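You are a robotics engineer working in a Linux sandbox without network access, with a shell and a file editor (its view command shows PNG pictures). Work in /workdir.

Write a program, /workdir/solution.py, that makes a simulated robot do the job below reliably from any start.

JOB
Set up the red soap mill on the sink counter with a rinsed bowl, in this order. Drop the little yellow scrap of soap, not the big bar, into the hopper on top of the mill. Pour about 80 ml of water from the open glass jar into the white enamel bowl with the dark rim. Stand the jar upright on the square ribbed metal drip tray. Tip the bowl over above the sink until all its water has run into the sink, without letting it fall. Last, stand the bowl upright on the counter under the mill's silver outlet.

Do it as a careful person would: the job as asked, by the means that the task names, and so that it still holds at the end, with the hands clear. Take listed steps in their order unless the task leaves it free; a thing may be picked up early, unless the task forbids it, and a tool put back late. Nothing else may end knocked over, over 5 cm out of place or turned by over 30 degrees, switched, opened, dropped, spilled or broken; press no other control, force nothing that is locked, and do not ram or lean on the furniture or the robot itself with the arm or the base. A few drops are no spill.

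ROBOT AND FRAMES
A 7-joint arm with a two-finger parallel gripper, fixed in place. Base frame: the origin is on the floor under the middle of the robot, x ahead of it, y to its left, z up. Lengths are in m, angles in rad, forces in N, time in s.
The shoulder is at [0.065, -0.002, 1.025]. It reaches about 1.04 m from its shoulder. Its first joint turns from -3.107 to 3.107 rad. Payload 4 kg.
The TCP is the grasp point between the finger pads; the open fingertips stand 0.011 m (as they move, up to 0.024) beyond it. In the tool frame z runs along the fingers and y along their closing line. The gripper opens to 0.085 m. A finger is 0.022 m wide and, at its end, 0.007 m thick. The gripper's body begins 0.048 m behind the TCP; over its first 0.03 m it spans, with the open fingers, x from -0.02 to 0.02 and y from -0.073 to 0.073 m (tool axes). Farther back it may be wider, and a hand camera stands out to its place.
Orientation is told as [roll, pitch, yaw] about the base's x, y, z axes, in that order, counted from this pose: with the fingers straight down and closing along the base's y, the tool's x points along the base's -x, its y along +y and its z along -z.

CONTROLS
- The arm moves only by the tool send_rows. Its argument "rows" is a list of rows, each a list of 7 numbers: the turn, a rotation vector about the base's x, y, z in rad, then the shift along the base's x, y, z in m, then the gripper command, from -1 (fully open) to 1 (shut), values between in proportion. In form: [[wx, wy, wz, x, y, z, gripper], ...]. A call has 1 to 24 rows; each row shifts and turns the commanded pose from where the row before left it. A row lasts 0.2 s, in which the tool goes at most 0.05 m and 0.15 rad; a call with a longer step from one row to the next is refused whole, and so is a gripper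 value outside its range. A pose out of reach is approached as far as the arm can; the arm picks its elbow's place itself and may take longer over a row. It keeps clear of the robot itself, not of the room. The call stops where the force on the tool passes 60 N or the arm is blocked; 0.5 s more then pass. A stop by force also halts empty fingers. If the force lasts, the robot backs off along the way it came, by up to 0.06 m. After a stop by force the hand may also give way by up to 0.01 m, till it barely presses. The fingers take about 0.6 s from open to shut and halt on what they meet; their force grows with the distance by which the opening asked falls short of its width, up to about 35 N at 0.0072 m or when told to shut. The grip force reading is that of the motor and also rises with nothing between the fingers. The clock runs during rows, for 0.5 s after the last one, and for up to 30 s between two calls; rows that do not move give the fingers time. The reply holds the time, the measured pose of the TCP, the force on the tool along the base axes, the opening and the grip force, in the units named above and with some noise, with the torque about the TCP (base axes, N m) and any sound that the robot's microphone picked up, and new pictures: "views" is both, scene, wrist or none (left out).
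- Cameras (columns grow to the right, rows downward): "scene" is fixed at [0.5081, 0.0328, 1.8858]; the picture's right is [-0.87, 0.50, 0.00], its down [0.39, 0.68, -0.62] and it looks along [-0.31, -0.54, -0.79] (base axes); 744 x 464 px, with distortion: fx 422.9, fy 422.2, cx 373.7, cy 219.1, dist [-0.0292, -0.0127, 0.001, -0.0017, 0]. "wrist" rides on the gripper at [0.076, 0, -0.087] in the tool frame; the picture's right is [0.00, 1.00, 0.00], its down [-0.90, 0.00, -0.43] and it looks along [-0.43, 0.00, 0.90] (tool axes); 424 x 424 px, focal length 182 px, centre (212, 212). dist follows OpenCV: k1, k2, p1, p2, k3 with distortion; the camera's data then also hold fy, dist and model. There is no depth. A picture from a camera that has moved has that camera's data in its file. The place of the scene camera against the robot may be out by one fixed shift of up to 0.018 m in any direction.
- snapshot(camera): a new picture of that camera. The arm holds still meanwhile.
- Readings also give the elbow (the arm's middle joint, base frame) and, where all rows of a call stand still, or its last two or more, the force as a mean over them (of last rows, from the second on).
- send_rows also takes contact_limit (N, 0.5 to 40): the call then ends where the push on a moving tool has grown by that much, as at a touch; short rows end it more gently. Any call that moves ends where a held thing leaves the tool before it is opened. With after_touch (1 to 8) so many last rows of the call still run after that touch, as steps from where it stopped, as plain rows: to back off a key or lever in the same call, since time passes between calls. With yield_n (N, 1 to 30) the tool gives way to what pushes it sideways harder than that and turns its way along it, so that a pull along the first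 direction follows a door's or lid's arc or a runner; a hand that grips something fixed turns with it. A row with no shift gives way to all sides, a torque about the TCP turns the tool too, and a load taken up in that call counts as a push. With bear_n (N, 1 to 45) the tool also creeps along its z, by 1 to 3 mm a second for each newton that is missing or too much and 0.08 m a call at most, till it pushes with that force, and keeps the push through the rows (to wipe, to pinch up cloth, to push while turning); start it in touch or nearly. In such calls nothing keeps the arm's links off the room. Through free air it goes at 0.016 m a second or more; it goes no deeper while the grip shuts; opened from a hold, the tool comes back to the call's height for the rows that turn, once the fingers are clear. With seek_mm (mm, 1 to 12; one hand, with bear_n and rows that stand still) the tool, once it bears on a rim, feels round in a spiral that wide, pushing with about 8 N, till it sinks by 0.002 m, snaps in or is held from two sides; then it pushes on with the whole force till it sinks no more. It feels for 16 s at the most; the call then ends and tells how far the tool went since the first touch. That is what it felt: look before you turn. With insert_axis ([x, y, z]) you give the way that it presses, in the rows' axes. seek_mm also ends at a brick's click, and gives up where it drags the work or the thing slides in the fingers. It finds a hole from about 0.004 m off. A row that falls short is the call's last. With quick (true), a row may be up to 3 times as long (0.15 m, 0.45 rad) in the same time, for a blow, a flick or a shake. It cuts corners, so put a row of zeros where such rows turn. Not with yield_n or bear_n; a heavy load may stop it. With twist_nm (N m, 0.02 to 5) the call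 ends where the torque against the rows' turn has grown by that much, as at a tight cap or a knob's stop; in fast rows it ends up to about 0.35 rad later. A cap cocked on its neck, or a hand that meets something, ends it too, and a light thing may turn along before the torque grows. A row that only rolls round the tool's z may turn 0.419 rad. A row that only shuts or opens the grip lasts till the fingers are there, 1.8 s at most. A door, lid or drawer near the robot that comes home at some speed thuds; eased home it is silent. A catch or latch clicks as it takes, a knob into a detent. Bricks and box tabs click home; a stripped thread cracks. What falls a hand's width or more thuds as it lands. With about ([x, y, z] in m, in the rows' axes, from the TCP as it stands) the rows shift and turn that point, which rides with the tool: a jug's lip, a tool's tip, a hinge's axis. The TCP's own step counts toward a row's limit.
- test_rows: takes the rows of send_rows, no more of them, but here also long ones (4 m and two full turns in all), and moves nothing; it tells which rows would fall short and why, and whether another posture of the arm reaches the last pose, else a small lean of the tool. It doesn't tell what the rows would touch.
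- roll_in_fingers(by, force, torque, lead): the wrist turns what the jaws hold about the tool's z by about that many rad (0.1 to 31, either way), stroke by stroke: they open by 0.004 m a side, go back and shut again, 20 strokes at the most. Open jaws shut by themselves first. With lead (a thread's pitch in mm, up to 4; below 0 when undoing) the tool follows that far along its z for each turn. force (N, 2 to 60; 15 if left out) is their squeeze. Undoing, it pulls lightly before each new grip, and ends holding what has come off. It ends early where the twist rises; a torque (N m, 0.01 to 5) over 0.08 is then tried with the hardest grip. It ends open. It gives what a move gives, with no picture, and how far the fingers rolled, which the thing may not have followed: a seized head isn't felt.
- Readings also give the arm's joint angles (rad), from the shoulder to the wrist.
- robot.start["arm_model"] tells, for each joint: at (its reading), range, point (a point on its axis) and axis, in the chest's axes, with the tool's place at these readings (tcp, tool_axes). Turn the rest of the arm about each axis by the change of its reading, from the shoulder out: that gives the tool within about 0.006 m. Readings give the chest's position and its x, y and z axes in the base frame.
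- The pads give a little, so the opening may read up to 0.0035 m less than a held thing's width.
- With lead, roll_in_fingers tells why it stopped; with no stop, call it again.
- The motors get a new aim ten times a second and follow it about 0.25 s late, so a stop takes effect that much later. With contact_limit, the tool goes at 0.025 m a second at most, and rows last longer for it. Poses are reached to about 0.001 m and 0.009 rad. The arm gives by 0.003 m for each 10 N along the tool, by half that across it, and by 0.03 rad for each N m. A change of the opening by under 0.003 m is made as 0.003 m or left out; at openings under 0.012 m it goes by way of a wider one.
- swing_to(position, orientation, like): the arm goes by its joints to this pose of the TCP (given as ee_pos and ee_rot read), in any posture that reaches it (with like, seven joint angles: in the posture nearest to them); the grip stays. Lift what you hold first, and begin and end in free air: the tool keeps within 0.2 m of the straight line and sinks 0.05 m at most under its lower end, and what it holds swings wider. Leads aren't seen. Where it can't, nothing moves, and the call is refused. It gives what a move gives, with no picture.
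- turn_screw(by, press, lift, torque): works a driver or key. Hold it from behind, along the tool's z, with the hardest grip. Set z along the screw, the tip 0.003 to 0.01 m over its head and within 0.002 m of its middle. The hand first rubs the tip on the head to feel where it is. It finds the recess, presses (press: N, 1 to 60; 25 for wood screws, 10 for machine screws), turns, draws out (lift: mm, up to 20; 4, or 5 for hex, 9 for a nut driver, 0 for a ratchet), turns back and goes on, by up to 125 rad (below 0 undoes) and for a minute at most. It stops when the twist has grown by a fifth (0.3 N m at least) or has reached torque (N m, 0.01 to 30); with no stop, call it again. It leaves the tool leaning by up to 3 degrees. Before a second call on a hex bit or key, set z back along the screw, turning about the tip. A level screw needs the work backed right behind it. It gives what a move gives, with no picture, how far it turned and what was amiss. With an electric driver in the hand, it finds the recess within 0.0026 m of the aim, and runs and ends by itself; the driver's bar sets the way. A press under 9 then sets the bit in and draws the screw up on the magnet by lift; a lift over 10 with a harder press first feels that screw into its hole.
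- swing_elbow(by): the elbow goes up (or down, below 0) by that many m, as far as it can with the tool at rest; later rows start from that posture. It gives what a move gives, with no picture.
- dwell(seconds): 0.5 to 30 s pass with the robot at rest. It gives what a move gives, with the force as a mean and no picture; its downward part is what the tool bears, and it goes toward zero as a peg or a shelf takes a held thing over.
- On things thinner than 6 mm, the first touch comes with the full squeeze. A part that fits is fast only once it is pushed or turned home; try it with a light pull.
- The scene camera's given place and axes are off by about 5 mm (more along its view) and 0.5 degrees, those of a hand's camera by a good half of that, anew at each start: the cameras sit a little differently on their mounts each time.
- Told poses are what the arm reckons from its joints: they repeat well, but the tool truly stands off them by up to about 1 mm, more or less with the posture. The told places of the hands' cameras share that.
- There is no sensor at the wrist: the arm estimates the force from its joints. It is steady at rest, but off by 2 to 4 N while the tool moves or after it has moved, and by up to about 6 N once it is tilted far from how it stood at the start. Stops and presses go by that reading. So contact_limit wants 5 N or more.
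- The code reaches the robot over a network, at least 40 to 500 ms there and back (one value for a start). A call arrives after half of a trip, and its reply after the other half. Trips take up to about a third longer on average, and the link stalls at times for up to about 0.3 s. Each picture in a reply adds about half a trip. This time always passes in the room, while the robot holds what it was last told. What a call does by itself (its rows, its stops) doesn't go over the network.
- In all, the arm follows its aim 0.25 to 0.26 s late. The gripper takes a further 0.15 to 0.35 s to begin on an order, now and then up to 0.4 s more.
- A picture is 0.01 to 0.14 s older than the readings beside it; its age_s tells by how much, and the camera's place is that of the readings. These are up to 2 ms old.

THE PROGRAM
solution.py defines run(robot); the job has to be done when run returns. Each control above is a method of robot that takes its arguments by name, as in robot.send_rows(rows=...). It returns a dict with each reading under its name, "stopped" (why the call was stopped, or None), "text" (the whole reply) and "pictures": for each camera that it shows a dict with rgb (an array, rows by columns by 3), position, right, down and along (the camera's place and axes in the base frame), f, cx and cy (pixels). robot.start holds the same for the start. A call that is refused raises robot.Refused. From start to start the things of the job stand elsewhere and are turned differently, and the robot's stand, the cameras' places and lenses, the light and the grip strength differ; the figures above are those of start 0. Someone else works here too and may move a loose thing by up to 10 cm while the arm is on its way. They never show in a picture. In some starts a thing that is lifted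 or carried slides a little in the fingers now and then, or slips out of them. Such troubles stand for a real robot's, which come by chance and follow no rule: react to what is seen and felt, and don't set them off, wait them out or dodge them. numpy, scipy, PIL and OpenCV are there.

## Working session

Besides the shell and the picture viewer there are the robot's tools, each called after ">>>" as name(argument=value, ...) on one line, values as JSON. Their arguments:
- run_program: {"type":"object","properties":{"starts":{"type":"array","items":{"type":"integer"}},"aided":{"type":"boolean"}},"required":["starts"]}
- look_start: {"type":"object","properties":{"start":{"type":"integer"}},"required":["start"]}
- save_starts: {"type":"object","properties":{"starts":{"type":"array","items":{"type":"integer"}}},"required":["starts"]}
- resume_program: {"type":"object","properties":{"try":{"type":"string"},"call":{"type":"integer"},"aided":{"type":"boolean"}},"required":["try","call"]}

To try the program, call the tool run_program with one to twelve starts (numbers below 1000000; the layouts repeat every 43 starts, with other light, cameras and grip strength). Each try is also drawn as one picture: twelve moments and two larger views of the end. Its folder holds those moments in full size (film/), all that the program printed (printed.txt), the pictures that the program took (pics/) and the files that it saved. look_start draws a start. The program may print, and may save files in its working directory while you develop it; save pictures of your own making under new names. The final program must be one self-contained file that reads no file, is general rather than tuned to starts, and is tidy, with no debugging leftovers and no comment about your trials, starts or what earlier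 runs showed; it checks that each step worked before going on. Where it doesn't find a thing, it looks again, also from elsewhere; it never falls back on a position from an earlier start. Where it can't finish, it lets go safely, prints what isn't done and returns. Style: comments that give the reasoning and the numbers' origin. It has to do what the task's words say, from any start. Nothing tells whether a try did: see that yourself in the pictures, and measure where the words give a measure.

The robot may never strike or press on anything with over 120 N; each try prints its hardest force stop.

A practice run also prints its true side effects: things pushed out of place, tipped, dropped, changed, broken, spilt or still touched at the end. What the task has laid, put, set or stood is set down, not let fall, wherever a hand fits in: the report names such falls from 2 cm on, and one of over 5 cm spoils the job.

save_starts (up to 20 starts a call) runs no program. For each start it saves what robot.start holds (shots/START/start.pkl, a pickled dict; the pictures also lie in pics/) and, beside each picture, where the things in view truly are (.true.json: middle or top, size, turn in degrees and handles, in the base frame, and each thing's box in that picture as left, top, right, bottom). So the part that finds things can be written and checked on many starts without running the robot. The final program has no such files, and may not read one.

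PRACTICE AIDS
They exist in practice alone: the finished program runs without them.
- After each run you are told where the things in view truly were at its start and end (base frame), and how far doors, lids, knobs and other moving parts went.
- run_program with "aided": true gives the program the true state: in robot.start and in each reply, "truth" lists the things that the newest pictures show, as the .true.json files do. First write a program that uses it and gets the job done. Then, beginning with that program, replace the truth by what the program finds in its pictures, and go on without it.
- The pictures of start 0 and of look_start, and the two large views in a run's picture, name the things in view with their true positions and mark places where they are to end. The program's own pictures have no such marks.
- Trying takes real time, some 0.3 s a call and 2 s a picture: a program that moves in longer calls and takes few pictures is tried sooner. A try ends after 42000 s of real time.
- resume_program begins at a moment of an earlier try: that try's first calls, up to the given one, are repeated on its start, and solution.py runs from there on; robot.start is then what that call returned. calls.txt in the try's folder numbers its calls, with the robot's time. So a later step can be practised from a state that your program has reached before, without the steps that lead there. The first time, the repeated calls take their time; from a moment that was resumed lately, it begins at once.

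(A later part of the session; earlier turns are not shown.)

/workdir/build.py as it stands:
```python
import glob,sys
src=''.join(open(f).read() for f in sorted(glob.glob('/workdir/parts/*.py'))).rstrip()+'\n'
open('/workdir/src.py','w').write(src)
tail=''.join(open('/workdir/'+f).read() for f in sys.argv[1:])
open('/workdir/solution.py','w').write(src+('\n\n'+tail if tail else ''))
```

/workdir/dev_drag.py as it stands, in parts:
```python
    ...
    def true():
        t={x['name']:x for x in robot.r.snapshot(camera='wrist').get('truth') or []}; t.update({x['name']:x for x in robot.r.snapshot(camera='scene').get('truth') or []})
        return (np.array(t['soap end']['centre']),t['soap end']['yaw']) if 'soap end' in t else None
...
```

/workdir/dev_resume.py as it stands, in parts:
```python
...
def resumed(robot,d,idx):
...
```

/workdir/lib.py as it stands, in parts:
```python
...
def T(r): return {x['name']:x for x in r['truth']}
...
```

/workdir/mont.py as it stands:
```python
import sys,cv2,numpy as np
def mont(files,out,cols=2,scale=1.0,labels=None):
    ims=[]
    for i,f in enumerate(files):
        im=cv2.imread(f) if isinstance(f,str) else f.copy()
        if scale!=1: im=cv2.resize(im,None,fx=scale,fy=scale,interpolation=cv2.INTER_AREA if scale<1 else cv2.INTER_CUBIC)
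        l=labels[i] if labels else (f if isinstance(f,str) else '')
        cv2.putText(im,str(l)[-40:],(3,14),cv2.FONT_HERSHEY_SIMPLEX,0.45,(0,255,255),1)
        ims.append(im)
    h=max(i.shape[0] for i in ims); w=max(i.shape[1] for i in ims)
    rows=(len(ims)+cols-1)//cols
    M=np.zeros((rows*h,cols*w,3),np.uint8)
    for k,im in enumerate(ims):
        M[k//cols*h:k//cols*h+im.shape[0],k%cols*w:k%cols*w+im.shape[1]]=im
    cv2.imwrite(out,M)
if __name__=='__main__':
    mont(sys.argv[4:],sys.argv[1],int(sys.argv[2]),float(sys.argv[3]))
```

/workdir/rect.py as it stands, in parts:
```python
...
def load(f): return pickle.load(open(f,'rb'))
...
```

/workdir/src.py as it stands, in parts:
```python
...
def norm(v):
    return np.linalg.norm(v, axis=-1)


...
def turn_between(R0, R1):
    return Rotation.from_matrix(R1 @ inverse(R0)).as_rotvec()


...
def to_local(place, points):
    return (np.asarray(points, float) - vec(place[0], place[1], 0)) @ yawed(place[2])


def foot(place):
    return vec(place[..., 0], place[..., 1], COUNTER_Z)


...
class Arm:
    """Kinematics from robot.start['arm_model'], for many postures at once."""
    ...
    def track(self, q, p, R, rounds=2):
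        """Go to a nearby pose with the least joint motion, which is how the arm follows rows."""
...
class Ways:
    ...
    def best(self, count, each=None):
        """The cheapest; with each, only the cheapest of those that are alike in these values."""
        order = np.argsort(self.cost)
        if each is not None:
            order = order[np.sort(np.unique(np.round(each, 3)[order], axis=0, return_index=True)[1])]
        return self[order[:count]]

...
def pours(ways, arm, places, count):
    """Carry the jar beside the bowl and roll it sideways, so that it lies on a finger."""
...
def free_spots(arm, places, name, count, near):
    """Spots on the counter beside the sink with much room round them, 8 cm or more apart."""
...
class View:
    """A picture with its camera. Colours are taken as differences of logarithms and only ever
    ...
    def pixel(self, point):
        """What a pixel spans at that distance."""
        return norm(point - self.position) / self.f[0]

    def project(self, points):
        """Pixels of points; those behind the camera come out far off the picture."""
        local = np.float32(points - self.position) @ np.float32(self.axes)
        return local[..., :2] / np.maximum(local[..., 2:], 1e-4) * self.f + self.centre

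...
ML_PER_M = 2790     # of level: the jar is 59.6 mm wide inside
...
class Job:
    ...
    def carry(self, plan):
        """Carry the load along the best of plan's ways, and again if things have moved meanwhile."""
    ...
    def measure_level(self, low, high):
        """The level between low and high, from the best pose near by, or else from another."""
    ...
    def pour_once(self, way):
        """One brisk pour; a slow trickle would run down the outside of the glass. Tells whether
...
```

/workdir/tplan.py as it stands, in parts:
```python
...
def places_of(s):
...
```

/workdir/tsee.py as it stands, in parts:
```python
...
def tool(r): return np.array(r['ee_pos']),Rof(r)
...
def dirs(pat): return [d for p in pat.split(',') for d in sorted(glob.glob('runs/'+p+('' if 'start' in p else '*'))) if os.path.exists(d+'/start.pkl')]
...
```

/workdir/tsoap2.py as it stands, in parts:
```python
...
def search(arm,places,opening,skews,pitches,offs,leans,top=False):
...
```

View /workdir/v/a.png

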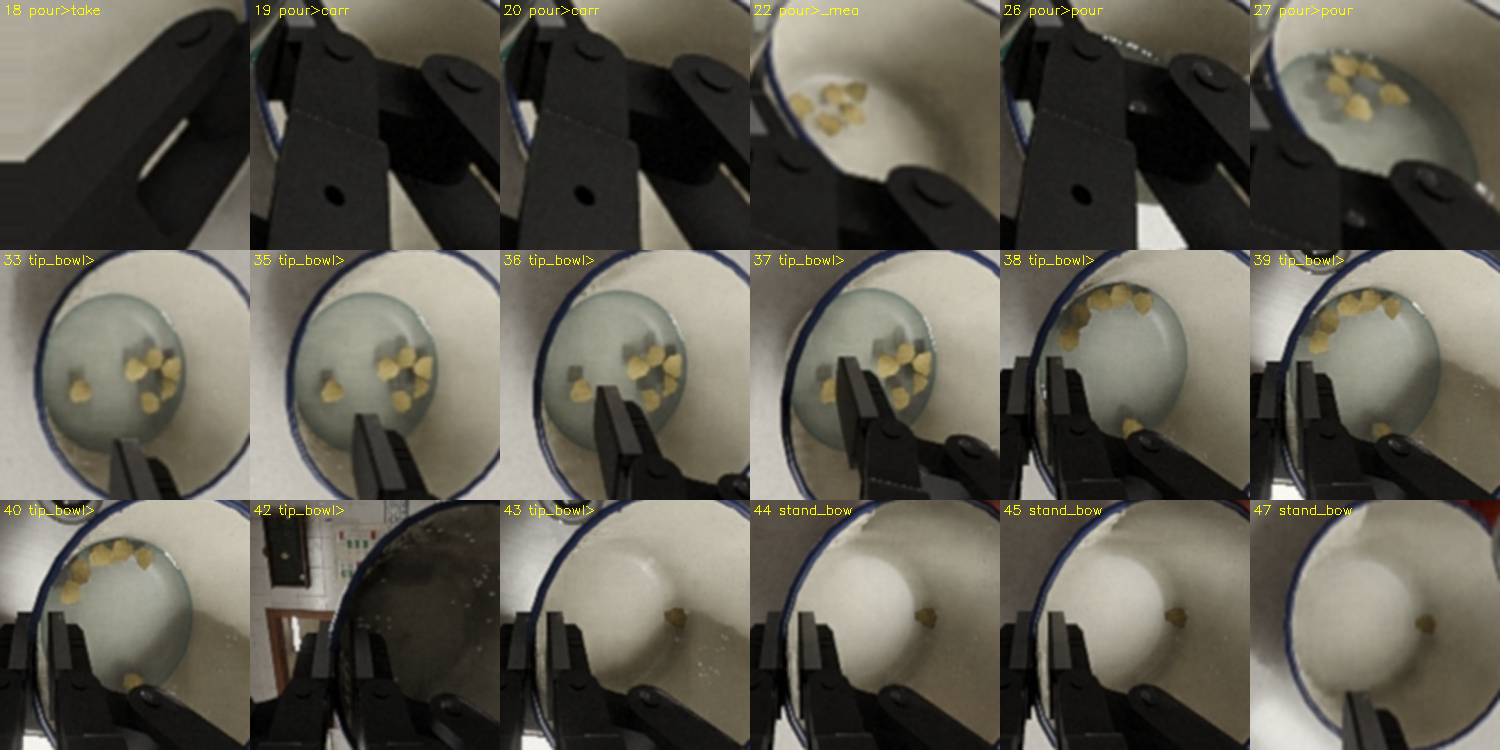

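```bash
cd /workdir && export OMP_NUM_THREADS=1 OPENBLAS_NUM_THREADS=1 && cat > tfl2.py <<'EOF'
from tsee import *
import sys
ims=[];L=[]
for d in dirs(sys.argv[1]):
    V=[pickle.load(open(f,'rb')) for f in sorted(glob.glob(d+'/v*.pkl'))]
    W=[v for v in V if v['cam']=='wrist' and v['held']=='bowl' and v['who'].startswith('stand_bowl')]
    if not W: continue
    v=W[-1]; w=S.View(v,[],v['mounts']['wrist']); p,R=tool(v['reading']); P=p+R@v['hold'][0]
    c=w.project(P+0.035*S.UP); r=0.085/w.pixel(P)
    im=cv2.resize(cv2.getRectSubPix(np.ascontiguousarray(v['rgb'][...,::-1]),(int(2*r),int(2*r)),tuple(map(float,c))),(170,170),interpolation=cv2.INTER_AREA)
    ims.append(np.uint8(np.clip(im*(220/np.percentile(im,95)),0,255))); L.append(d[5:8]+' '+d[14:])
mont(ims,'v/a.png',int(sys.argv[2]),1.0,L)
EOF
python3 tfl2.py 012,015,016,019,022 8
```

```text
Traceback (most recent call last):
  File "/workdir/tfl2.py", line 8, in <module>
    v=W[-1]; w=S.View(v,[],v['mounts']['wrist']); p,R=tool(v['reading']); P=p+R@v['hold'][0]
                           ~^^^^^^^^^^
KeyError: 'mounts'
```

View /workdir/v/a.png

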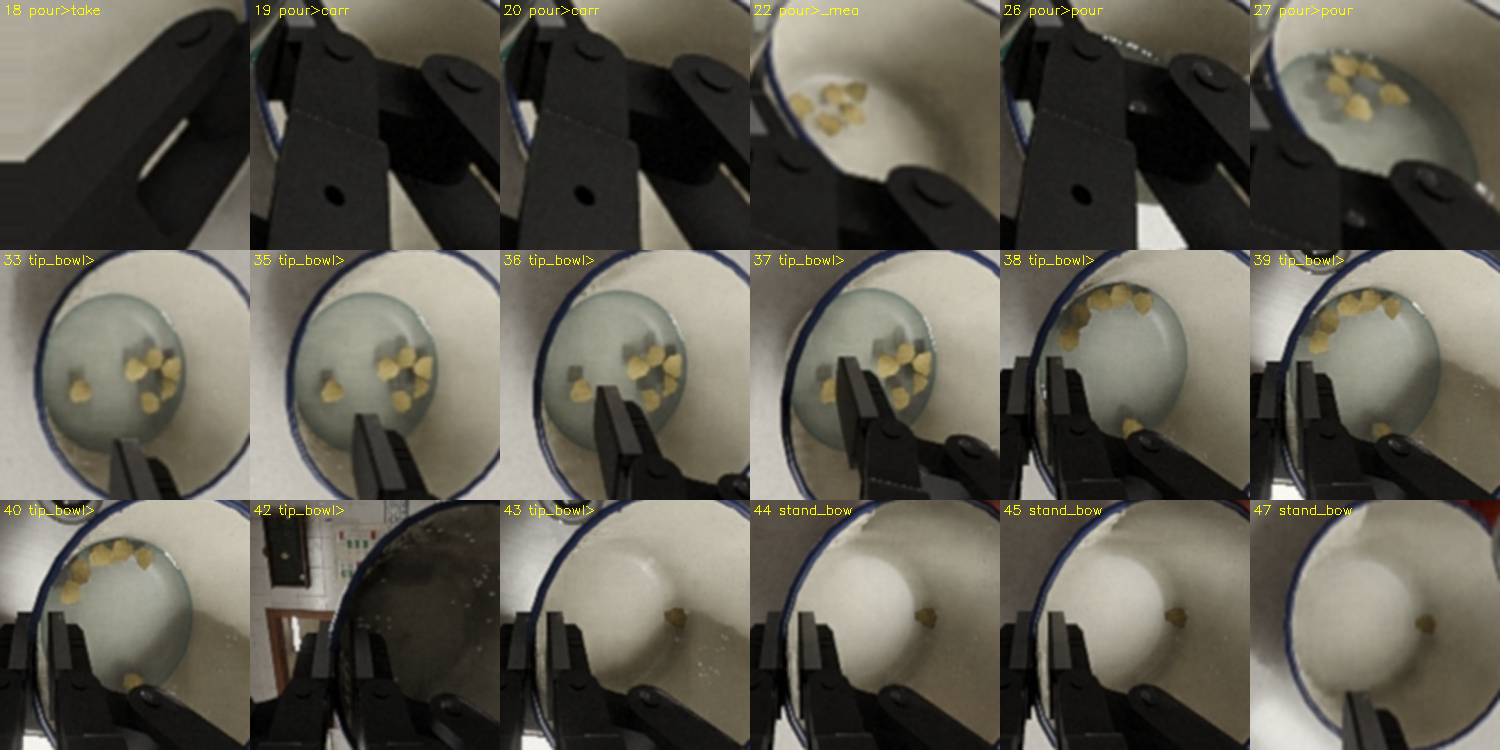

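```bash
cd /workdir && export OMP_NUM_THREADS=1 OPENBLAS_NUM_THREADS=1 && sed -i "s/v\['mounts'\]\['wrist'\]/np.zeros(6)/" tfl2.py && python3 tfl2.py 012,015,016,019,022 8
```

```text
(no output)
```

View /workdir/v/a.png

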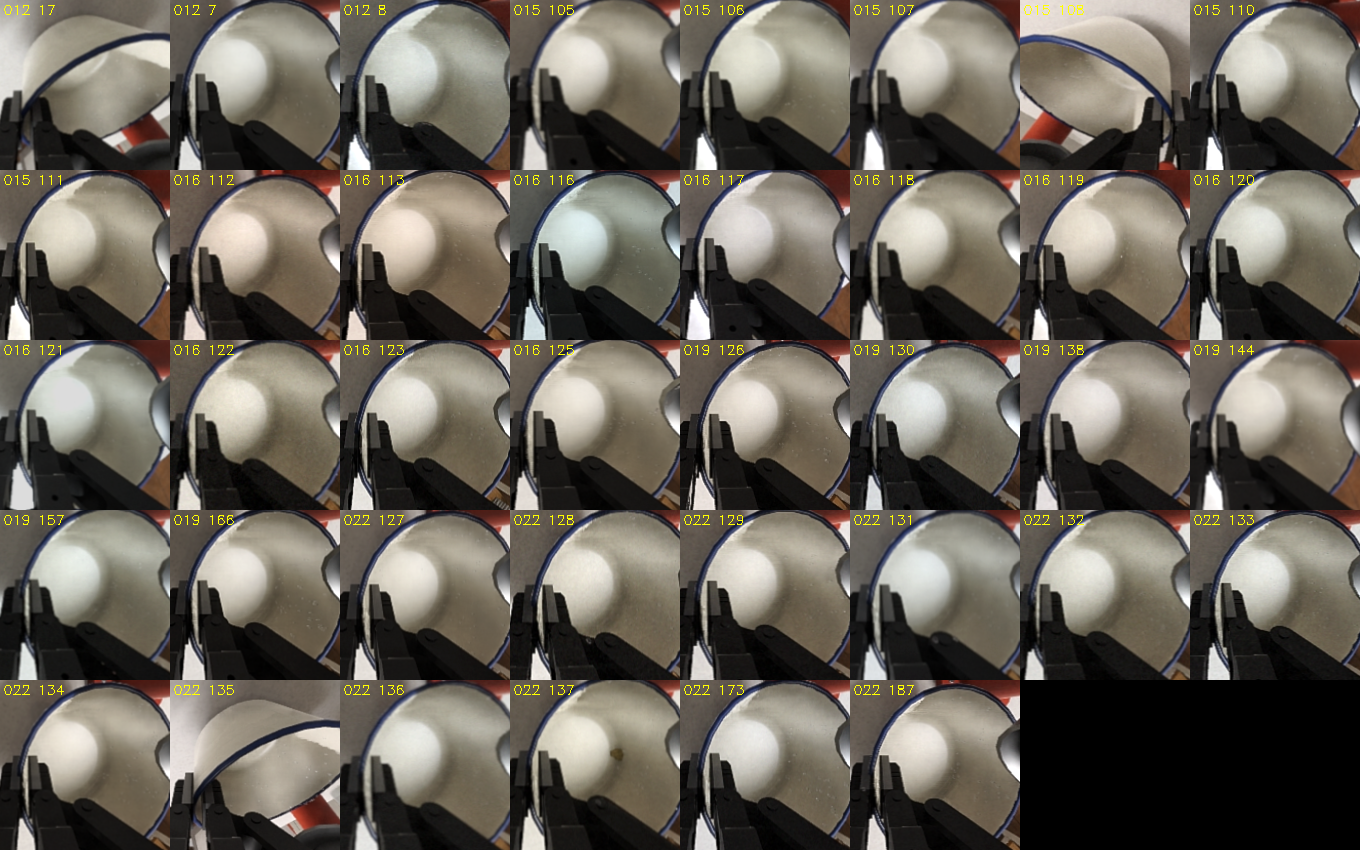

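```bash
cd /workdir && export OMP_NUM_THREADS=1 OPENBLAS_NUM_THREADS=1 && cat tw9.py; python3 - <<'EOF'
import pickle
L=pickle.load(open('runs/022_start137/log.pkl','rb'))
for n,name,who,kw,r in L:
    if 60<n<76: print(n,name,who[-45:],len(kw.get('rows',[])),r['t'],r['ee_rot'],r.get('ft_torque'))
print([l for l in L if l[0]==70][0][4]['text'])
EOF
```

```text
from tsee import *
import sys
from scipy.spatial.transform import Rotation as Ro
R14={13:(85.4,49.8),2:(85.8,49.0),10:(90.4,30.3),4:(87.4,45.3),14:(87.0,46.0),18:(89.1,34.8)}
for d in dirs(sys.argv[1]):
    n=int(d.split('start')[1]); L=pickle.load(open(d+'/log.pkl','rb')); txt=open(d+'/printed.txt').read(); arm=S.Arm(pickle.load(open(d+'/start.pkl','rb')))
    try: tilt,after=R14[n] if '014' in d else (float(re.findall(r'tilt ([\d.]+)',txt)[0]),float(re.findall(r'level ([\d.]+)',txt)[1]))
    except IndexError: continue
    first=float(re.findall(r'level ([\d.]+)',txt)[0])
    for k,(c,name,who,kw,r) in enumerate(L):
        if re.search('(pour_down_to|pour_once)>through',who):
            a=L[k-1][4]; p,R=tool(a); p1,R1=tool(r); q=np.array(a['joint angles']); rows=np.array(kw['rows']); ax=rows[3,:3]/np.linalg.norm(rows[3,:3])
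            Rk,pk,qq=R,p,q
            for row in rows[:12]:
                Rk=Ro.from_rotvec(row[:3]).as_matrix()@Rk; pk=pk+row[3:6]; qq=arm.track(qq[None],pk[None],Rk[None])[0]
            up=lambda R:abs(np.degrees(np.arcsin(R[2,1])))
            print(d[5:],'first %.1f tilt %.1f res %+.1f'%(first,tilt,after-(41-3.95*(tilt-88))),'brink %+.2f end %+.2f'%(up(R)-66,up(R1)-66),'dt %.1f'%(r['t']-a['t']),'reach %.2f'%np.linalg.norm(p[:2]),'grip %.0f'%r['grasp_force'],'dq',(qq-q).round(2),'q6 %.2f'%q[5])
            break
61 send_rows re>measure_level>follow>go>glide>through>send 6 113.1 [-0.004, 1.186, 1.166] [0.08, 0.18, -0.34]
62 dwell pour>_measure>measure_level>wait 0 114.8 [-0.004, 1.186, 1.166] [0.09, 0.18, -0.35]
64 send_rows re>measure_level>follow>go>glide>through>send 6 117.0 [-0.005, 1.187, 0.866] [0.11, 0.46, -0.47]
65 send_rows pour>pour_once>go>glide>through>send 18 121.3 [-1.405, 0.391, -0.276] [0.23, 0.2, -0.07]
69 send_rows pour>pour_once>through>send 24 128.2 [-1.407, 0.382, -0.283] [0.19, 0.23, -0.22]
70 send_rows pour>pour_once>go>glide>through>send 18 132.5 [-0.005, 1.19, 0.866] [0.0, 0.24, -0.32]
72 send_rows re>measure_level>follow>go>glide>through>send 6 135.2 [0.024, 1.18, 1.195] [0.1, 0.0, -0.32]
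73 dwell pour>pour_once>_measure>measure_level>wait 0 136.9 [0.024, 1.18, 1.195] [0.1, 0.01, -0.34]
75 send_rows re>measure_level>follow>go>glide>through>send 6 139.1 [-0.009, 1.192, 0.864] [0.05, 0.19, -0.44]
t: 132.5
ee_pos: [0.4116, -0.5474, 1.0453]
ee_rot: [-0.005, 1.19, 0.866]
force: [-0.4, 0.0, -4.0]
ft_torque: [0.0, 0.24, -0.32]
width: 0.0623
grasp_force: 39.5
joint angles: [-0.504, 0.927, 0.105, 1.028, -2.051, -1.517, 1.182]
elbow: [0.352, -0.1671, 1.277]
joints allow a turn about the tool's z of: [4.712, -1.92]
chest position: [-0.0001, -0.0001, 1.025]
chest axes: [[1.0, 0.0, 0.0], [0.0, 1.0, 0.0001], [0.0, -0.0001, 1.0]]
```

```bash
cd /workdir && export OMP_NUM_THREADS=1 OPENBLAS_NUM_THREADS=1 && cat > tw11.py <<'EOF'
from tsee import *
import sys
from scipy.spatial.transform import Rotation as Ro
rows_=[]
for d in dirs(sys.argv[1]):
    n=int(d.split('start')[1]); L=pickle.load(open(d+'/log.pkl','rb')); txt=open(d+'/printed.txt').read(); arm=S.Arm(pickle.load(open(d+'/start.pkl','rb')))
    if n==144: continue
    try: tilt,after=(float(re.findall(r'tilt ([\d.]+)',txt)[0]),float(re.findall(r'level ([\d.]+)',txt)[1]))
    except IndexError: continue
    first=float(re.findall(r'level ([\d.]+)',txt)[0])
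    V=[pickle.load(open(f,'rb')) for f in sorted(glob.glob(d+'/v*.pkl'))]
    for k,(c,name,who,kw,r) in enumerate(L):
        if re.search('(pour_down_to|pour_once)>through',who):
            a=L[k-1][4]; p,R=tool(a); p1,R1=tool(r); q=np.array(a['joint angles']); rows=np.array(kw['rows']); ax=rows[3,:3]/np.linalg.norm(rows[3,:3])
            Rk,pk,qq=R,p,q
            for row in rows[:12]:
                Rk=Ro.from_rotvec(row[:3]).as_matrix()@Rk; pk=pk+row[3:6]; qq=arm.track(qq[None],pk[None],Rk[None])[0]
            up=lambda R:abs(np.degrees(np.arcsin(R[2,1]))); side=np.sign(R[2,1])
            v=[v for v in V if v['call']<c][-1]; hp,hR=v['hold']; rj=lambda R:np.degrees(np.arccos((R@hR)[2,2]))
            res=after-(41-3.95*(tilt-88))
            f=dict(res=res,first=first,tilt=tilt,brink=up(R)-66,end=up(R1)-66,jb=rj(R)-66,dt=r['t']-a['t'],reach=np.linalg.norm(p[:2]),grip=r['grasp_force'],side=side,hy=hp[1]*1000*side,hx=hp[0]*1000,w=r['width']*1000,tq=a['ft_torque']@ax,dq7=abs(qq-q)[6],dq5=abs(qq-q)[4],dq1=abs(qq-q)[0],q6=abs(q[5]),my=v['mounts']['wrist'][1]*1000,mz=v['mounts']['wrist'][2]*1000,mrx=v['mounts']['wrist'][3]*1000)
            rows_.append(f); print(d[5:8],n,' '.join('%s %.2f'%(k,f[k]) for k in 'res first tilt brink end jb dt side hy hx w'.split()))
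            break
K=list(rows_[0]); X=np.array([[f[k] for k in K] for f in rows_])
print('sd',X[:,0].std(),'mean',X[:,0].mean())
print(' '.join('%s %.2f'%(k,np.corrcoef(X[:,0],X[:,i])[0,1]) for i,k in enumerate(K)))
pickle.dump((K,X),open('res.pkl','wb'))
EOF
python3 tw11.py 015,016,019,022
```

```text
015 105 res 1.18 first 68.30 tilt 88.40 brink -0.23 end 0.19 jb -0.23 dt 6.20 side 1.00 hy -0.27 hx -102.01 w 62.80
015 106 res -3.02 first 59.80 tilt 90.50 brink -0.03 end 0.17 jb -0.02 dt 7.80 side -1.00 hy -0.34 hx -94.58 w 62.00
015 107 res 1.50 first 61.80 tilt 90.00 brink -0.13 end 0.35 jb -0.13 dt 6.10 side -1.00 hy 0.53 hx -96.26 w 63.20
015 108 res -3.53 first 67.30 tilt 88.60 brink -0.24 end 0.05 jb -0.24 dt 7.20 side -1.00 hy -0.15 hx -94.47 w 62.60
015 110 res 0.44 first 65.50 tilt 89.10 brink -0.19 end 0.13 jb -0.19 dt 7.20 side -1.00 hy -0.02 hx -94.53 w 61.60
015 111 res 2.36 first 66.30 tilt 88.90 brink -0.26 end 0.30 jb -0.26 dt 6.40 side 1.00 hy 0.30 hx -87.39 w 61.60
016 112 res 3.32 first 71.80 tilt 87.50 brink -0.14 end -0.01 jb -0.14 dt 7.00 side -1.00 hy 0.14 hx -95.21 w 63.70
016 113 res -0.25 first 65.80 tilt 89.00 brink -0.12 end 0.10 jb -0.12 dt 7.10 side -1.00 hy 0.61 hx -86.09 w 63.60
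016 116 res -2.38 first 63.30 tilt 89.60 brink -0.37 end 0.48 jb -0.37 dt 6.30 side 1.00 hy -0.27 hx -85.72 w 62.30
016 117 res -0.29 first 62.80 tilt 89.80 brink -0.37 end 0.37 jb -0.37 dt 6.50 side 1.00 hy 1.30 hx -86.95 w 62.00
016 118 res 1.61 first 62.00 tilt 89.90 brink -0.03 end 0.12 jb -0.03 dt 7.30 side -1.00 hy 0.88 hx -96.99 w 63.20
016 119 res 1.96 first 66.50 tilt 88.80 brink -0.01 end 0.01 jb -0.01 dt 7.50 side 1.00 hy -0.07 hx -95.70 w 63.20
016 120 res 3.88 first 60.50 tilt 90.30 brink -0.21 end 0.47 jb -0.24 dt 6.20 side 1.00 hy 0.88 hx -87.15 w 62.70
016 121 res 0.08 first 67.80 tilt 88.50 brink 0.12 end 0.30 jb 0.12 dt 6.40 side -1.00 hy 0.35 hx -97.03 w 63.60
016 122 res 4.88 first 76.30 tilt 86.30 brink -0.19 end 0.07 jb -0.21 dt 7.30 side -1.00 hy 0.58 hx -86.52 w 63.30
016 123 res 2.36 first 58.80 tilt 90.80 brink -0.25 end 0.19 jb -0.25 dt 6.40 side -1.00 hy 0.08 hx -114.53 w 63.50
016 125 res -1.29 first 62.50 tilt 89.80 brink -0.26 end 0.12 jb -0.26 dt 6.80 side -1.00 hy -0.05 hx -86.63 w 61.70
019 126 res -1.70 first 69.50 tilt 88.00 brink -0.03 end 0.35 jb -0.03 dt 7.30 side 1.00 hy -0.14 hx -86.31 w 62.10
019 130 res -1.17 first 64.30 tilt 89.40 brink -0.06 end 0.24 jb -0.06 dt 7.20 side 1.00 hy 0.48 hx -95.63 w 61.90
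019 138 res -3.96 first 64.80 tilt 89.20 brink -0.33 end 0.49 jb -0.33 dt 7.00 side -1.00 hy -0.05 hx -95.84 w 62.00
019 157 res 0.04 first 57.50 tilt 91.10 brink -0.19 end 0.35 jb -0.19 dt 7.70 side 1.00 hy 0.58 hx -101.43 w 63.70
019 166 res 1.54 first 64.80 tilt 89.20 brink -0.17 end -0.26 jb -0.17 dt 6.30 side -1.00 hy 0.48 hx -95.16 w 63.20
022 127 res -2.73 first 59.00 tilt 90.70 brink 0.02 end -0.07 jb 0.02 dt 7.30 side -1.00 hy -0.26 hx -102.61 w 62.30
022 128 res 2.44 first 73.00 tilt 87.20 brink -0.37 end 0.31 jb -0.37 dt 7.70 side -1.00 hy -0.37 hx -86.57 w 62.30
022 129 res -0.07 first 55.80 tilt 91.50 brink -0.13 end 0.13 jb -0.13 dt 7.20 side -1.00 hy -0.25 hx -86.12 w 62.70
022 131 res 2.38 first 60.50 tilt 90.30 brink -0.12 end 0.22 jb -0.12 dt 6.60 side -1.00 hy -0.05 hx -97.34 w 63.60
022 132 res 1.31 first 70.50 tilt 87.80 brink -0.43 end 0.45 jb -0.43 dt 6.40 side 1.00 hy 0.30 hx -82.80 w 63.10
022 133 res -3.69 first 62.00 tilt 89.90 brink -0.39 end 0.40 jb -0.39 dt 7.70 side -1.00 hy 0.16 hx -94.13 w 63.20
022 134 res 0.17 first 67.50 tilt 88.60 brink -0.01 end 0.31 jb -0.01 dt 6.20 side 1.00 hy -0.28 hx -94.46 w 63.30
022 135 res -1.51 first 69.30 tilt 88.10 brink 0.12 end 0.26 jb 0.12 dt 6.70 side -1.00 hy -0.29 hx -85.78 w 61.50
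022 136 res -0.04 first 66.50 tilt 88.80 brink -0.24 end 0.35 jb -0.24 dt 6.30 side -1.00 hy 0.36 hx -82.20 w 62.10
022 137 res 4.17 first 74.80 tilt 86.70 brink -0.24 end 0.28 jb -0.24 dt 6.90 side -1.00 hy 0.25 hx -80.72 w 62.30
022 173 res -3.93 first 67.00 tilt 88.70 brink -0.22 end 0.42 jb -0.22 dt 7.70 side -1.00 hy 0.15 hx -93.70 w 62.00
022 187 res 2.67 first 67.50 tilt 88.60 brink 0.32 end -0.07 jb 0.32 dt 7.00 side 1.00 hy 0.39 hx -102.41 w 63.70
sd 2.4089806025065013 mean 0.2564705882352905
res 1.00 first 0.33 tilt -0.33 brink 0.08 end -0.24 jb 0.06 dt -0.32 reach 0.02 grip -0.07 side 0.13 hy 0.36 hx 0.04 w 0.43 tq -0.05 dq7 -0.18 dq5 -0.04 dq1 -0.05 q6 0.18 my 0.05 mz 0.02 mrx -0.17
```

```bash
cd /workdir && export OMP_NUM_THREADS=1 OPENBLAS_NUM_THREADS=1 && python3 - <<'EOF'
s=open('tw11.py').read()
s=s.replace("            rows_.append(f); print(d[5:8],n,' '.join('%s %.2f'%(k,f[k]) for k in 'res first tilt brink end jb dt side hy hx w'.split()))",
"""            u=[v for v in V if 'measure_level' in v['who']][0]; ws=[1000*x[4]['width'] for x in L[k-8:k+4]]; gs=[x[4]['grasp_force'] for x in L[k-8:k+4]]
            w0=np.mean([1000*x[4]['width'] for x in L[:3]])
            f.update(dy=(hp[1]-u['hold'][0][1])*1000*side,uy=u['hold'][0][1]*1000*side,wm=np.mean(ws),wsd=np.std(ws),gm=np.mean(gs),w0=w0,pitch=np.degrees(np.arcsin(-tool(u['reading'])[1][2,2])),lipz=(p+R@(hp+hR[:,2]*0.173))[2]*1000,gh=-(hR.T@hp)[2]*1000,ga=(hR.T@hp)[0]*1000, lean=np.degrees(np.arccos((tool(u['reading'])[1]@u['hold'][1])[2,2])))
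            rows_.append(f); print(d[5:8],n,' '.join('%s %.2f'%(k,f[k]) for k in 'res dy uy wm wsd gm w0 pitch gh ga'.split()))""")
open('tw11.py','w').write(s)
EOF
python3 tw11.py 015,016,019,022 | tail -22; cat > tw12.py <<'EOF'
import pickle,numpy as np,itertools
K,X=pickle.load(open('res.pkl','rb')); y=X[:,0]; out=[]
for n in (1,2,3):
    o=[]
    for c in itertools.combinations(range(1,len(K)),n):
        A=np.c_[np.ones(len(y)),X[:,c]-X[:,c].mean(0)]; H=A@np.linalg.pinv(A); e=(y-H@y)/(1-np.diag(H))
        o.append((np.sqrt((e**2).mean()),[K[i] for i in c],(np.linalg.pinv(A)@y).round(2)))
    for x in sorted(o,key=lambda x:x[0])[:5]: print('%.2f'%x[0],x[1],x[2])
EOF
python3 tw12.py
```

```text
016 122 res 4.88 dy -0.21 uy 0.79 wm 63.30 wsd 0.00 gm 30.27 w0 85.20 pitch 18.09 gh 89.98 ga -1.16
016 123 res 2.36 dy -0.11 uy 0.19 wm 63.50 wsd 0.00 gm 28.88 w0 85.30 pitch 10.13 gh 116.02 ga -1.53
016 125 res -1.29 dy 0.09 uy -0.14 wm 61.70 wsd 0.00 gm 22.36 w0 85.30 pitch 17.69 gh 91.35 ga 0.80
019 126 res -1.70 dy -0.12 uy -0.02 wm 62.10 wsd 0.00 gm 24.58 w0 85.20 pitch 18.09 gh 90.97 ga 0.67
019 130 res -1.17 dy 0.22 uy 0.26 wm 61.90 wsd 0.00 gm 36.40 w0 73.40 pitch 17.92 gh 100.94 ga 1.20
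019 138 res -3.96 dy -0.29 uy 0.24 wm 62.00 wsd 0.00 gm 29.39 w0 85.20 pitch 17.92 gh 101.74 ga 2.98
019 157 res 0.04 dy 0.21 uy 0.37 wm 63.70 wsd 0.00 gm 32.16 w0 85.10 pitch 13.91 gh 105.09 ga 2.21
019 166 res 1.54 dy 0.03 uy 0.45 wm 63.20 wsd 0.00 gm 31.38 w0 85.00 pitch 17.80 gh 100.77 ga 2.22
022 127 res -2.73 dy 0.04 uy -0.31 wm 62.30 wsd 0.00 gm 22.66 w0 85.10 pitch 14.02 gh 106.72 ga 3.86
022 128 res 2.44 dy 0.12 uy -0.48 wm 62.30 wsd 0.00 gm 18.45 w0 70.87 pitch 17.92 gh 91.00 ga -0.08
022 129 res -0.07 dy -0.09 uy -0.16 wm 62.70 wsd 0.00 gm 29.90 w0 85.10 pitch 17.80 gh 90.53 ga -0.09
022 131 res 2.38 dy -0.21 uy 0.16 wm 63.60 wsd 0.00 gm 36.32 w0 73.60 pitch 17.86 gh 102.41 ga 0.16
022 132 res 1.31 dy 0.23 uy 0.07 wm 63.10 wsd 0.00 gm 30.33 w0 85.20 pitch 22.10 gh 89.04 ga -0.65
022 133 res -3.69 dy -0.65 uy 0.81 wm 63.47 wsd 0.19 gm 36.77 w0 85.00 pitch 17.98 gh 99.98 ga 3.11
022 134 res 0.17 dy 0.04 uy -0.32 wm 63.30 wsd 0.00 gm 35.98 w0 85.30 pitch 17.92 gh 99.53 ga 0.65
022 135 res -1.51 dy -0.07 uy -0.22 wm 61.50 wsd 0.00 gm 29.54 w0 73.63 pitch 17.92 gh 90.55 ga 1.11
022 136 res -0.04 dy -0.09 uy 0.45 wm 62.10 wsd 0.00 gm 36.32 w0 85.30 pitch 21.99 gh 89.32 ga 1.65
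022 137 res 4.17 dy 0.22 uy 0.04 wm 62.30 wsd 0.00 gm 39.77 w0 85.10 pitch 22.05 gh 87.71 ga 1.61
022 173 res -3.93 dy 0.17 uy -0.02 wm 62.00 wsd 0.00 gm 35.27 w0 85.20 pitch 17.81 gh 99.54 ga 3.12
022 187 res 2.67 dy 0.07 uy 0.32 wm 63.70 wsd 0.00 gm 35.12 w0 85.30 pitch 13.91 gh 105.51 ga -0.12
sd 2.4089806025065013 mean 0.2564705882352905
res 1.00 first 0.33 tilt -0.33 brink 0.08 end -0.24 jb 0.06 dt -0.32 reach 0.02 grip -0.07 side 0.13 hy 0.36 hx 0.04 w 0.43 tq -0.05 dq7 -0.18 dq5 -0.04 dq1 -0.05 q6 0.18 my 0.05 mz 0.02 mrx -0.17 dy 0.25 uy 0.23 wm 0.40 wsd -0.29 gm -0.07 w0 -0.06 pitch -0.01 lipz -0.12 gh -0.10 ga -0.65 lean 0.41
1.93 ['ga'] [ 0.26 -1.11]
2.29 ['lean'] [0.26 4.25]
2.30 ['w'] [0.26 1.45]
2.33 ['wm'] [0.26 1.36]
2.40 ['hy'] [0.26 2.14]
1.75 ['w', 'ga'] [ 0.26  1.18 -1.04]
1.77 ['wm', 'ga'] [ 0.26  1.14 -1.05]
1.83 ['end', 'ga'] [ 0.26 -3.83 -1.14]
1.86 ['ga', 'lean'] [ 0.26 -0.99  2.35]
1.87 ['dq7', 'ga'] [ 0.26 -8.37 -1.15]
1.69 ['tilt', 'w', 'ga'] [ 0.26 -0.53  1.24 -0.97]
1.69 ['first', 'w', 'ga'] [ 0.26  0.13  1.24 -0.97]
1.71 ['end', 'w', 'ga'] [ 0.26 -2.69  0.99 -1.07]
1.71 ['tilt', 'wm', 'ga'] [ 0.26 -0.54  1.2  -0.98]
1.71 ['w', 'dq7', 'ga'] [ 0.26  1.07 -6.44 -1.07]/workdir/tw12.py:6: RuntimeWarning: divide by zero encountered in divide
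  A=np.c_[np.ones(len(y)),X[:,c]-X[:,c].mean(0)]; H=A@np.linalg.pinv(A); e=(y-H@y)/(1-np.diag(H))
```

```bash
cd /workdir && export OMP_NUM_THREADS=1 OPENBLAS_NUM_THREADS=1 && python3 - <<'EOF'
import json,glob,collections,pickle,numpy as np
S=collections.defaultdict(set)
for f in glob.glob('shots/*/pics/*.true.json')+glob.glob('shots/*/*.true.json'):
    J=json.load(open(f)); J=J if isinstance(J,list) else J.get('things',J)
    for t in J:
        if t['name'] in('glass jar','enamel bowl','soap end'): S[t['name']].add(tuple(t.get('size',[])))
for k,v in S.items(): print(k,sorted(v))
K,X=pickle.load(open('res.pkl','rb'))
for a in('ga','w'): print(a,'mean %.2f sd %.2f'%(X[:,K.index(a)].mean(),X[:,K.index(a)].std()),' '.join('%s %.2f'%(k,np.corrcoef(X[:,K.index(a)],X[:,i])[0,1]) for i,k in enumerate(K)))
import re
W=collections.defaultdict(list)
for d in sorted(glob.glob('runs/0*')):
    try: L=pickle.load(open(d+'/log.pkl','rb'))
    except Exception: continue
    w=[x[4]['width'] for x in L if 0.058<x[4]['width']<0.066 and 'pour' in x[2]]
    if w: W[int(d.split('start')[1])%43].append('%s:%.1f'%(d[5:8],1000*np.median(w)))
print({k:v for k,v in W.items() if len(v)>1})
EOF
```

```text
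soap end [(0.04, 0.026, 0.012)]
glass jar [(0.064, 0.064, 0.173)]
enamel bowl [(0.12, 0.12, 0.061)]
ga mean 0.72 sd 1.42 res -0.65 first -0.15 tilt 0.14 brink 0.09 end -0.06 jb 0.10 dt 0.43 reach 0.19 grip 0.26 side -0.36 hy -0.27 hx -0.11 w -0.13 tq -0.14 dq7 -0.10 dq5 0.29 dq1 0.24 q6 -0.27 my -0.09 mz 0.20 mrx 0.19 dy -0.22 uy -0.16 wm -0.11 wsd 0.29 gm 0.26 w0 0.03 pitch 0.06 lipz -0.07 gh 0.20 ga 1.00 lean -0.32
w mean 62.69 sd 0.71 res 0.43 first -0.04 tilt 0.04 brink 0.23 end -0.28 jb 0.22 dt -0.08 reach 0.35 grip 0.13 side 0.01 hy 0.25 hx -0.43 w 1.00 tq -0.11 dq7 -0.17 dq5 0.10 dq1 0.17 q6 -0.02 my 0.00 mz -0.03 mrx 0.13 dy -0.12 uy 0.29 wm 1.00 wsd 0.12 gm 0.13 w0 0.19 pitch -0.29 lipz -0.28 gh 0.42 ga -0.13 lean 0.24Traceback (most recent call last):
  File "<stdin>", line 15, in <module>
IndexError: tuple index out of range
```

```bash
cd /workdir && export OMP_NUM_THREADS=1 OPENBLAS_NUM_THREADS=1 && cat > tw13.py <<'EOF'
from tsee import *
from tplan import places_of
import sys
out=[]
for d in dirs(sys.argv[1]):
    n=int(d.split('start')[1]); L=pickle.load(open(d+'/log.pkl','rb')); txt=open(d+'/printed.txt').read()
    if n==144: continue
    try: tilt,after=(float(re.findall(r'tilt ([\d.]+)',txt)[0]),float(re.findall(r'level ([\d.]+)',txt)[1]))
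    except IndexError: continue
    V=[pickle.load(open(f,'rb')) for f in sorted(glob.glob(d+'/v*.pkl'))]
    G=[x for x in L if x[2].startswith('pour') and 'open_to' in x[2] and x[4]['width']<0.066]
    if len(G)>1 or any(v['held']=='jar' and not v['who'].startswith(('pour','stand_jar')) for v in V): continue
    p,R=tool(G[0][4]); P=S.foot(places_of(n%43)['jar']); f=R[:,2]*[1,1,0]; f/=S.norm(f)
    H=[v for v in V if v['held']=='jar' and v['call']>G[0][0]]; ga=[(v['hold'][1].T@v['hold'][0])[0]*1000 for v in H]
    lean=np.degrees(S.turn_between(np.eye(3),R@H[0]['hold'][1])@R[:,1])
    res=after-(41-3.95*(tilt-88)); t=(P-p)@f*1000
    print(n,'res %+.1f true %+.1f lean %+.1f'%(res,t,lean),np.round(ga[1:8],1)); out.append((res,t,lean,ga[2]))
X=np.array(out); print(np.corrcoef(X.T).round(2),X.mean(0),X.std(0))
EOF
python3 tw13.py 015,016,019,022
```

```text
105 res +1.2 true -0.7 lean +0.0 [0.5 0.3 0.3 0.3 0.3 0.3 0.3]
106 res -3.0 true +1.9 lean +0.1 [1.4 2.  2.  2.  2.  1.3 1.3]
107 res +1.5 true -0.5 lean +0.2 [-0.1 -0.6 -0.6 -0.6 -0.6 -0.1 -0.1]
110 res +0.4 true +1.0 lean -0.1 [1.  0.8 0.8 0.8 0.8 1.1 1.1]
111 res +2.4 true +0.5 lean -0.4 [-1.3 -1.7 -1.7 -1.7 -1.7 -2.  -2. ]
112 res +3.3 true +0.3 lean +0.1 [ 0.2  0.3  0.3  0.3  0.3 -0.6 -0.6]
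113 res -0.2 true +1.2 lean +0.3 [1.  1.8 1.8 1.8 1.8 2.  2. ]
116 res -2.4 true -0.1 lean -0.0 [0.8 0.8 0.8 0.8 0.8 0.8 0.8]
117 res -0.3 true -1.5 lean +0.3 [-1.7 -1.8 -1.8 -1.8 -1.8 -1.8 -1.8]
118 res +1.6 true -1.1 lean -0.1 [-0.4 -0.4 -0.4 -0.4  0.7  0.7  0.7]
119 res +2.0 true -0.7 lean +0.0 [0.4 0.4 0.4 0.4 0.4 0.5 0.5]
120 res +3.9 true +0.1 lean +0.1 [-1.8 -1.7 -1.7 -1.7 -1.7 -1.3 -1.3]
121 res +0.1 true +0.2 lean +0.3 [0.6 0.7 0.7 0.7 0.7 0.7 0.7]
122 res +4.9 true -0.2 lean +0.2 [ 1.  -1.1 -1.1 -1.1 -1.1 -1.2 -1.2]
123 res +2.4 true +0.1 lean -0.2 [-1.3 -1.7 -1.7 -1.7 -1.7 -1.5 -1.5]
125 res -1.3 true +0.8 lean -0.1 [0.5 0.9 0.9 0.9 0.9 0.8 0.8]
126 res -1.7 true +1.0 lean -0.1 [0.7 0.8 0.8 0.8 0.8 0.7 0.7]
130 res -1.2 true -0.0 lean +0.1 [1.5 1.3 1.3 1.3 1.3 1.2 1.2]
166 res +1.5 true +0.7 lean -0.1 [1.5 1.7 1.7 1.7 1.7 2.2 2.2]
128 res +2.4 true +0.3 lean -0.2 [-0.3  0.3  0.3  0.3  0.3 -0.1 -0.1]
129 res -0.1 true -1.3 lean +0.1 [ 0.6  0.1  0.1  0.1  0.1 -0.1 -0.1]
131 res +2.4 true -0.6 lean -0.3 [0.8 0.5 0.5 0.5 0.5 0.2 0.2]
132 res +1.3 true -0.3 lean +0.2 [-1.  -1.  -1.  -1.  -1.  -0.6 -0.6]
133 res -3.7 true +3.0 lean -0.4 [3.1 4.  4.  4.  4.  3.1 3.1]
134 res +0.2 true +0.5 lean -0.0 [0.3 0.8 0.8 0.8 0.8 0.6 0.6]
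136 res -0.0 true +1.4 lean +0.2 [1.8 0.8 0.8 0.8 0.8 1.7 1.7]
137 res +4.2 true +1.6 lean +0.5 [1.4 1.6 1.6 1.6 1.6 1.6 1.6]
173 res -3.9 true +2.7 lean +0.0 [1.  2.1 2.1 2.1 2.1 3.1 3.1]
187 res +2.7 true +0.2 lean +0.0 [ 0.5 -0.4 -0.4 -0.4 -0.4 -0.1 -0.1]
[[ 1.   -0.47  0.15 -0.62]
 [-0.47  1.   -0.11  0.72]
 [ 0.15 -0.11  1.   -0.05]
 [-0.62  0.72 -0.05  1.  ]] [0.7  0.36 0.03 0.4 ] [2.25 1.06 0.21 1.31]
```

```bash
cd /workdir && cat dev_resume.py dev_exp.py; ls runs/022_start173 | grep -v '^v0' ; sed -n 60,76p runs/022_start173/calls.txt | cut -c1-150
```

```text
# ---- development only: rebuild the job's state from a logged try, for resume_program
def resumed(robot,d,idx):
    d='/workdir/runs/'+d; st=_pk.load(open(d+'/start.pkl','rb')); v=_pk.load(open(d+'/v%03d.pkl'%idx,'rb'))
    robot.start={**st,**v['reading'],**{k:x for k,x in robot.start.items() if k!='pictures'}}
    job=Job(robot); job.places.update(v['places']); job.held=v['held']; job.hold_p,job.hold_R=v['hold']; job.least_width=0.001
    if job.held: job.motion.grip=float(np.clip(1-2*(HELD_WIDTH[job.held]-0.01)/OPEN,-1,1))
    job.wanted=v.get('wanted',['bowl','jar','tray','pusher']); job.eyes.first_looks=[0,0,0]; job.eyes.errors.update(v.get('errors',{n:0.003 for n in THINGS}))
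    if 'mounts' in v: job.eyes.mounts.update(v['mounts'])
    else:
        W=[(st['pictures']['wrist'],st)]+[(x,x['reading']) for x in (_pk.load(open(d+'/v%03d.pkl'%k,'rb')) for k in (0,1))]
        job.eyes.mounts['wrist']=mount_from([(View(p,[]),SHAPES['pads'],np.array(r['ee_pos']),Rotation.from_euler('xyz',r['ee_rot']).as_matrix()@TOOL_DOWN) for p,r in W],(0.0025,0.003),(6,3,1.5))
    return job
def _run(robot):
    job=Job(robot); P=job.places; job.find_things(); job.take('jar',jar_ways)
    job.look=lambda *a:False
    P['real bowl']=P['bowl']
    for spot in free_spots(job.arm,P,'jar',6,job.motion.p):
        if to_local(P['room'],foot(spot))[0]<0.38: continue
        P['bowl']=spot
        def to_bowl(here):
            way=pours(here,job.arm,P,72).best(1); return way,way.route_p[0],way.route_R[0]
        try: way=job.carry(to_bowl); break
        except Failed: continue
    else: print('no spot'); return
    job.first_level=job.measure_level(way,0.045,0.092); job.aim=job.first_level-80/ML_PER_M; job.pour_once(way)
    print('my ml %.1f'%((job.first_level-job.level)*ML_PER_M),'spot',to_local(P['room'],foot(spot)))
calls.txt
film
film.png
log.pkl
pics
printed.txt
solution.py
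start.pkl
60 122.4 s send_rows
61 124.2 s dwell
62 124.6 s snapshot
63 126.2 s send_rows
64 127.4 s send_rows
65 131.9 s send_rows
66 132.2 s snapshot
67 133.1 s snapshot
68 133.6 s snapshot
69 139.6 s send_rows
70 144.0 s send_rows
71 144.3 s snapshot
72 146.4 s send_rows
73 148.2 s dwell
74 148.6 s snapshot
75 150.2 s send_rows
76 151.9 s send_rows
```

```bash
cd /workdir && export OMP_NUM_THREADS=1 OPENBLAS_NUM_THREADS=1 && cat > dev_exp2.py <<'EOF'
def _run(robot):
    import glob
    q=np.array(robot.start['joint angles'])
    for d in ['022_start173','022_start137','022_start133','016_start122','019_start138']:
        for f in sorted(glob.glob('/workdir/runs/'+d+'/v*.pkl')):
            v=_pk.load(open(f,'rb'))
            if 'measure_level' in v['who']: break
        if np.abs(q-v['reading']['joint angles']).max()<0.01: break
    job=resumed(robot,d,int(f[-7:-4])); P=job.places; print(d,'ga %.1f'%(1000*(job.hold_R.T@job.hold_p)[0]))
    job.first_level=job.measure_level(0.045,0.092)
    job.look=lambda *a:False
    P['real bowl']=P['bowl']
    for spot in free_spots(job.arm,P,'jar',8,job.motion.p):
        if to_local(P['room'],foot(spot))[0]<0.38: continue
        P['bowl']=spot
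        def to_bowl(here):
            way=pours(here,job.arm,P,72).best(1); return way,way.route_p[0],way.route_R[0]
        try: way=job.carry(to_bowl); break
        except Failed: continue
    else: print('no spot'); return
    job.pour_once(way)
    print('my ml %.1f'%((job.first_level-job.level)*ML_PER_M),'ga %.1f'%(1000*(job.hold_R.T@job.hold_p)[0]))
EOF
python3 build.py dev_truth.py dev_log.py dev_resume.py dev_exp2.py; for r in 022_start173 022_start137 022_start133 016_start122 019_start138; do echo $r $(grep dwell runs/$r/calls.txt | head -1); done
```

```text
022_start173 61 124.2 s dwell
022_start137 61 114.8 s dwell
022_start133 61 126.6 s dwell
016_start122 57 107.3 s dwell
019_start138 85 162.2 s dwell
```

>>> resume_program(try="022_start173", call=61)

```text
start 173: the program ran to its end; ended at 151 s after 12 calls; force stops 0; side effects: spilled 83 ml or g; sill jar is still touched; something was spilt; picture: runs/023_start173/film.png
truly, at the start (base frame, m): soap end middle [0.429, -0.427, 0.916], turned 17.0 degrees; glass jar middle [0.546, -0.29, 0.996], turned 133.0 degrees; enamel bowl middle [0.534, -0.092, 0.94], turned 1.0 degrees; drip tray top [0.76, -0.255, 0.911], turned -180.0 degrees; sink bowl middle [0.696, 0.27, 0.752], turned -90.0 degrees; mill catch spot top [0.53, -0.362, 0.91], turned -180.0 degrees
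truly, at the end (base frame, m): soap end middle [0.537, -0.454, 1.091], turned 90.0 degrees; soap mill hopper top [0.53, -0.45, 1.086], turned -90.0 degrees; glass jar middle [0.572, -0.249, 1.043], turned 163.0 degrees; enamel bowl middle [0.534, -0.092, 0.94], turned 1.0 degrees; drip tray top [0.76, -0.255, 0.911], turned -180.0 degrees; sink bowl middle [0.696, 0.27, 0.752], turned -90.0 degrees; mill catch spot top [0.53, -0.362, 0.91], turned -180.0 degrees; soap mill crank middle [0.53, -0.467, 1.045], turned to 0.0 degrees (shut 0.0, open 360.0); soap mill pusher middle [0.67, -0.42, 0.951], turned -90.0 degrees; ribbed drip tray middle [0.76, -0.255, 0.916], turned -180.0 degrees; iron water filter tap middle [0.83, -0.241, 1.229], turned to 0.0 degrees (shut 0.0, open 90.0); top wash counter drawer middle [0.627, -0.459, 0.787], slid to 0.0 (shut 0.0, open 0.475); conditioner dispenser plunger middle [0.835, -0.46, 1.178], slid to -0.0 (shut 0.0, open 0.022); laundry soap bar middle [0.93, -0.125, 0.927], turned -90.0 degrees
truly, parts that move: soap mill crank turns from 0 (shut) to 360 (open) degrees: -0 at the start, -0 to -0 on the way, 0 at the end; iron water filter tap turns from 0 (shut) to 90 (open) degrees: 0 at the start, 0 to 0 on the way, 0 at the end; conditioner dispenser plunger slides from 0 (shut) to 22 (open) mm: -0 at the start, -0 to -0 on the way, -0 at the end; top wash counter drawer slides from 0 (shut) to 475 (open) mm: 0 at the start, 0 to 0 on the way, 0 at the end; detergent dispenser plunger slides from 0 (shut) to 22 (open) mm: -0 at the start, -0 to -0 on the way, -0 at the end; second wash counter drawer slides from 0 (shut) to 475 (open) mm: 0 at the start, 0 to 0 on the way, 0 at the end; tap lever turns from 0 (shut) to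 40 (open) degrees: -0 at the start, -0 to -0 on the way, -0 at the end; tap spout turns from 0 (shut) to 60 (open) degrees: 0 at the start, 0 to 0 on the way, 0 at the end
022_start173 ga 2.1
  level 67.0 call 2
  goal 38.3 tilt 88.7
  level 36.6 call 12
my ml 84.9 ga 2.6
calls 12 pictures 5 t 149.9 cpu 2
```

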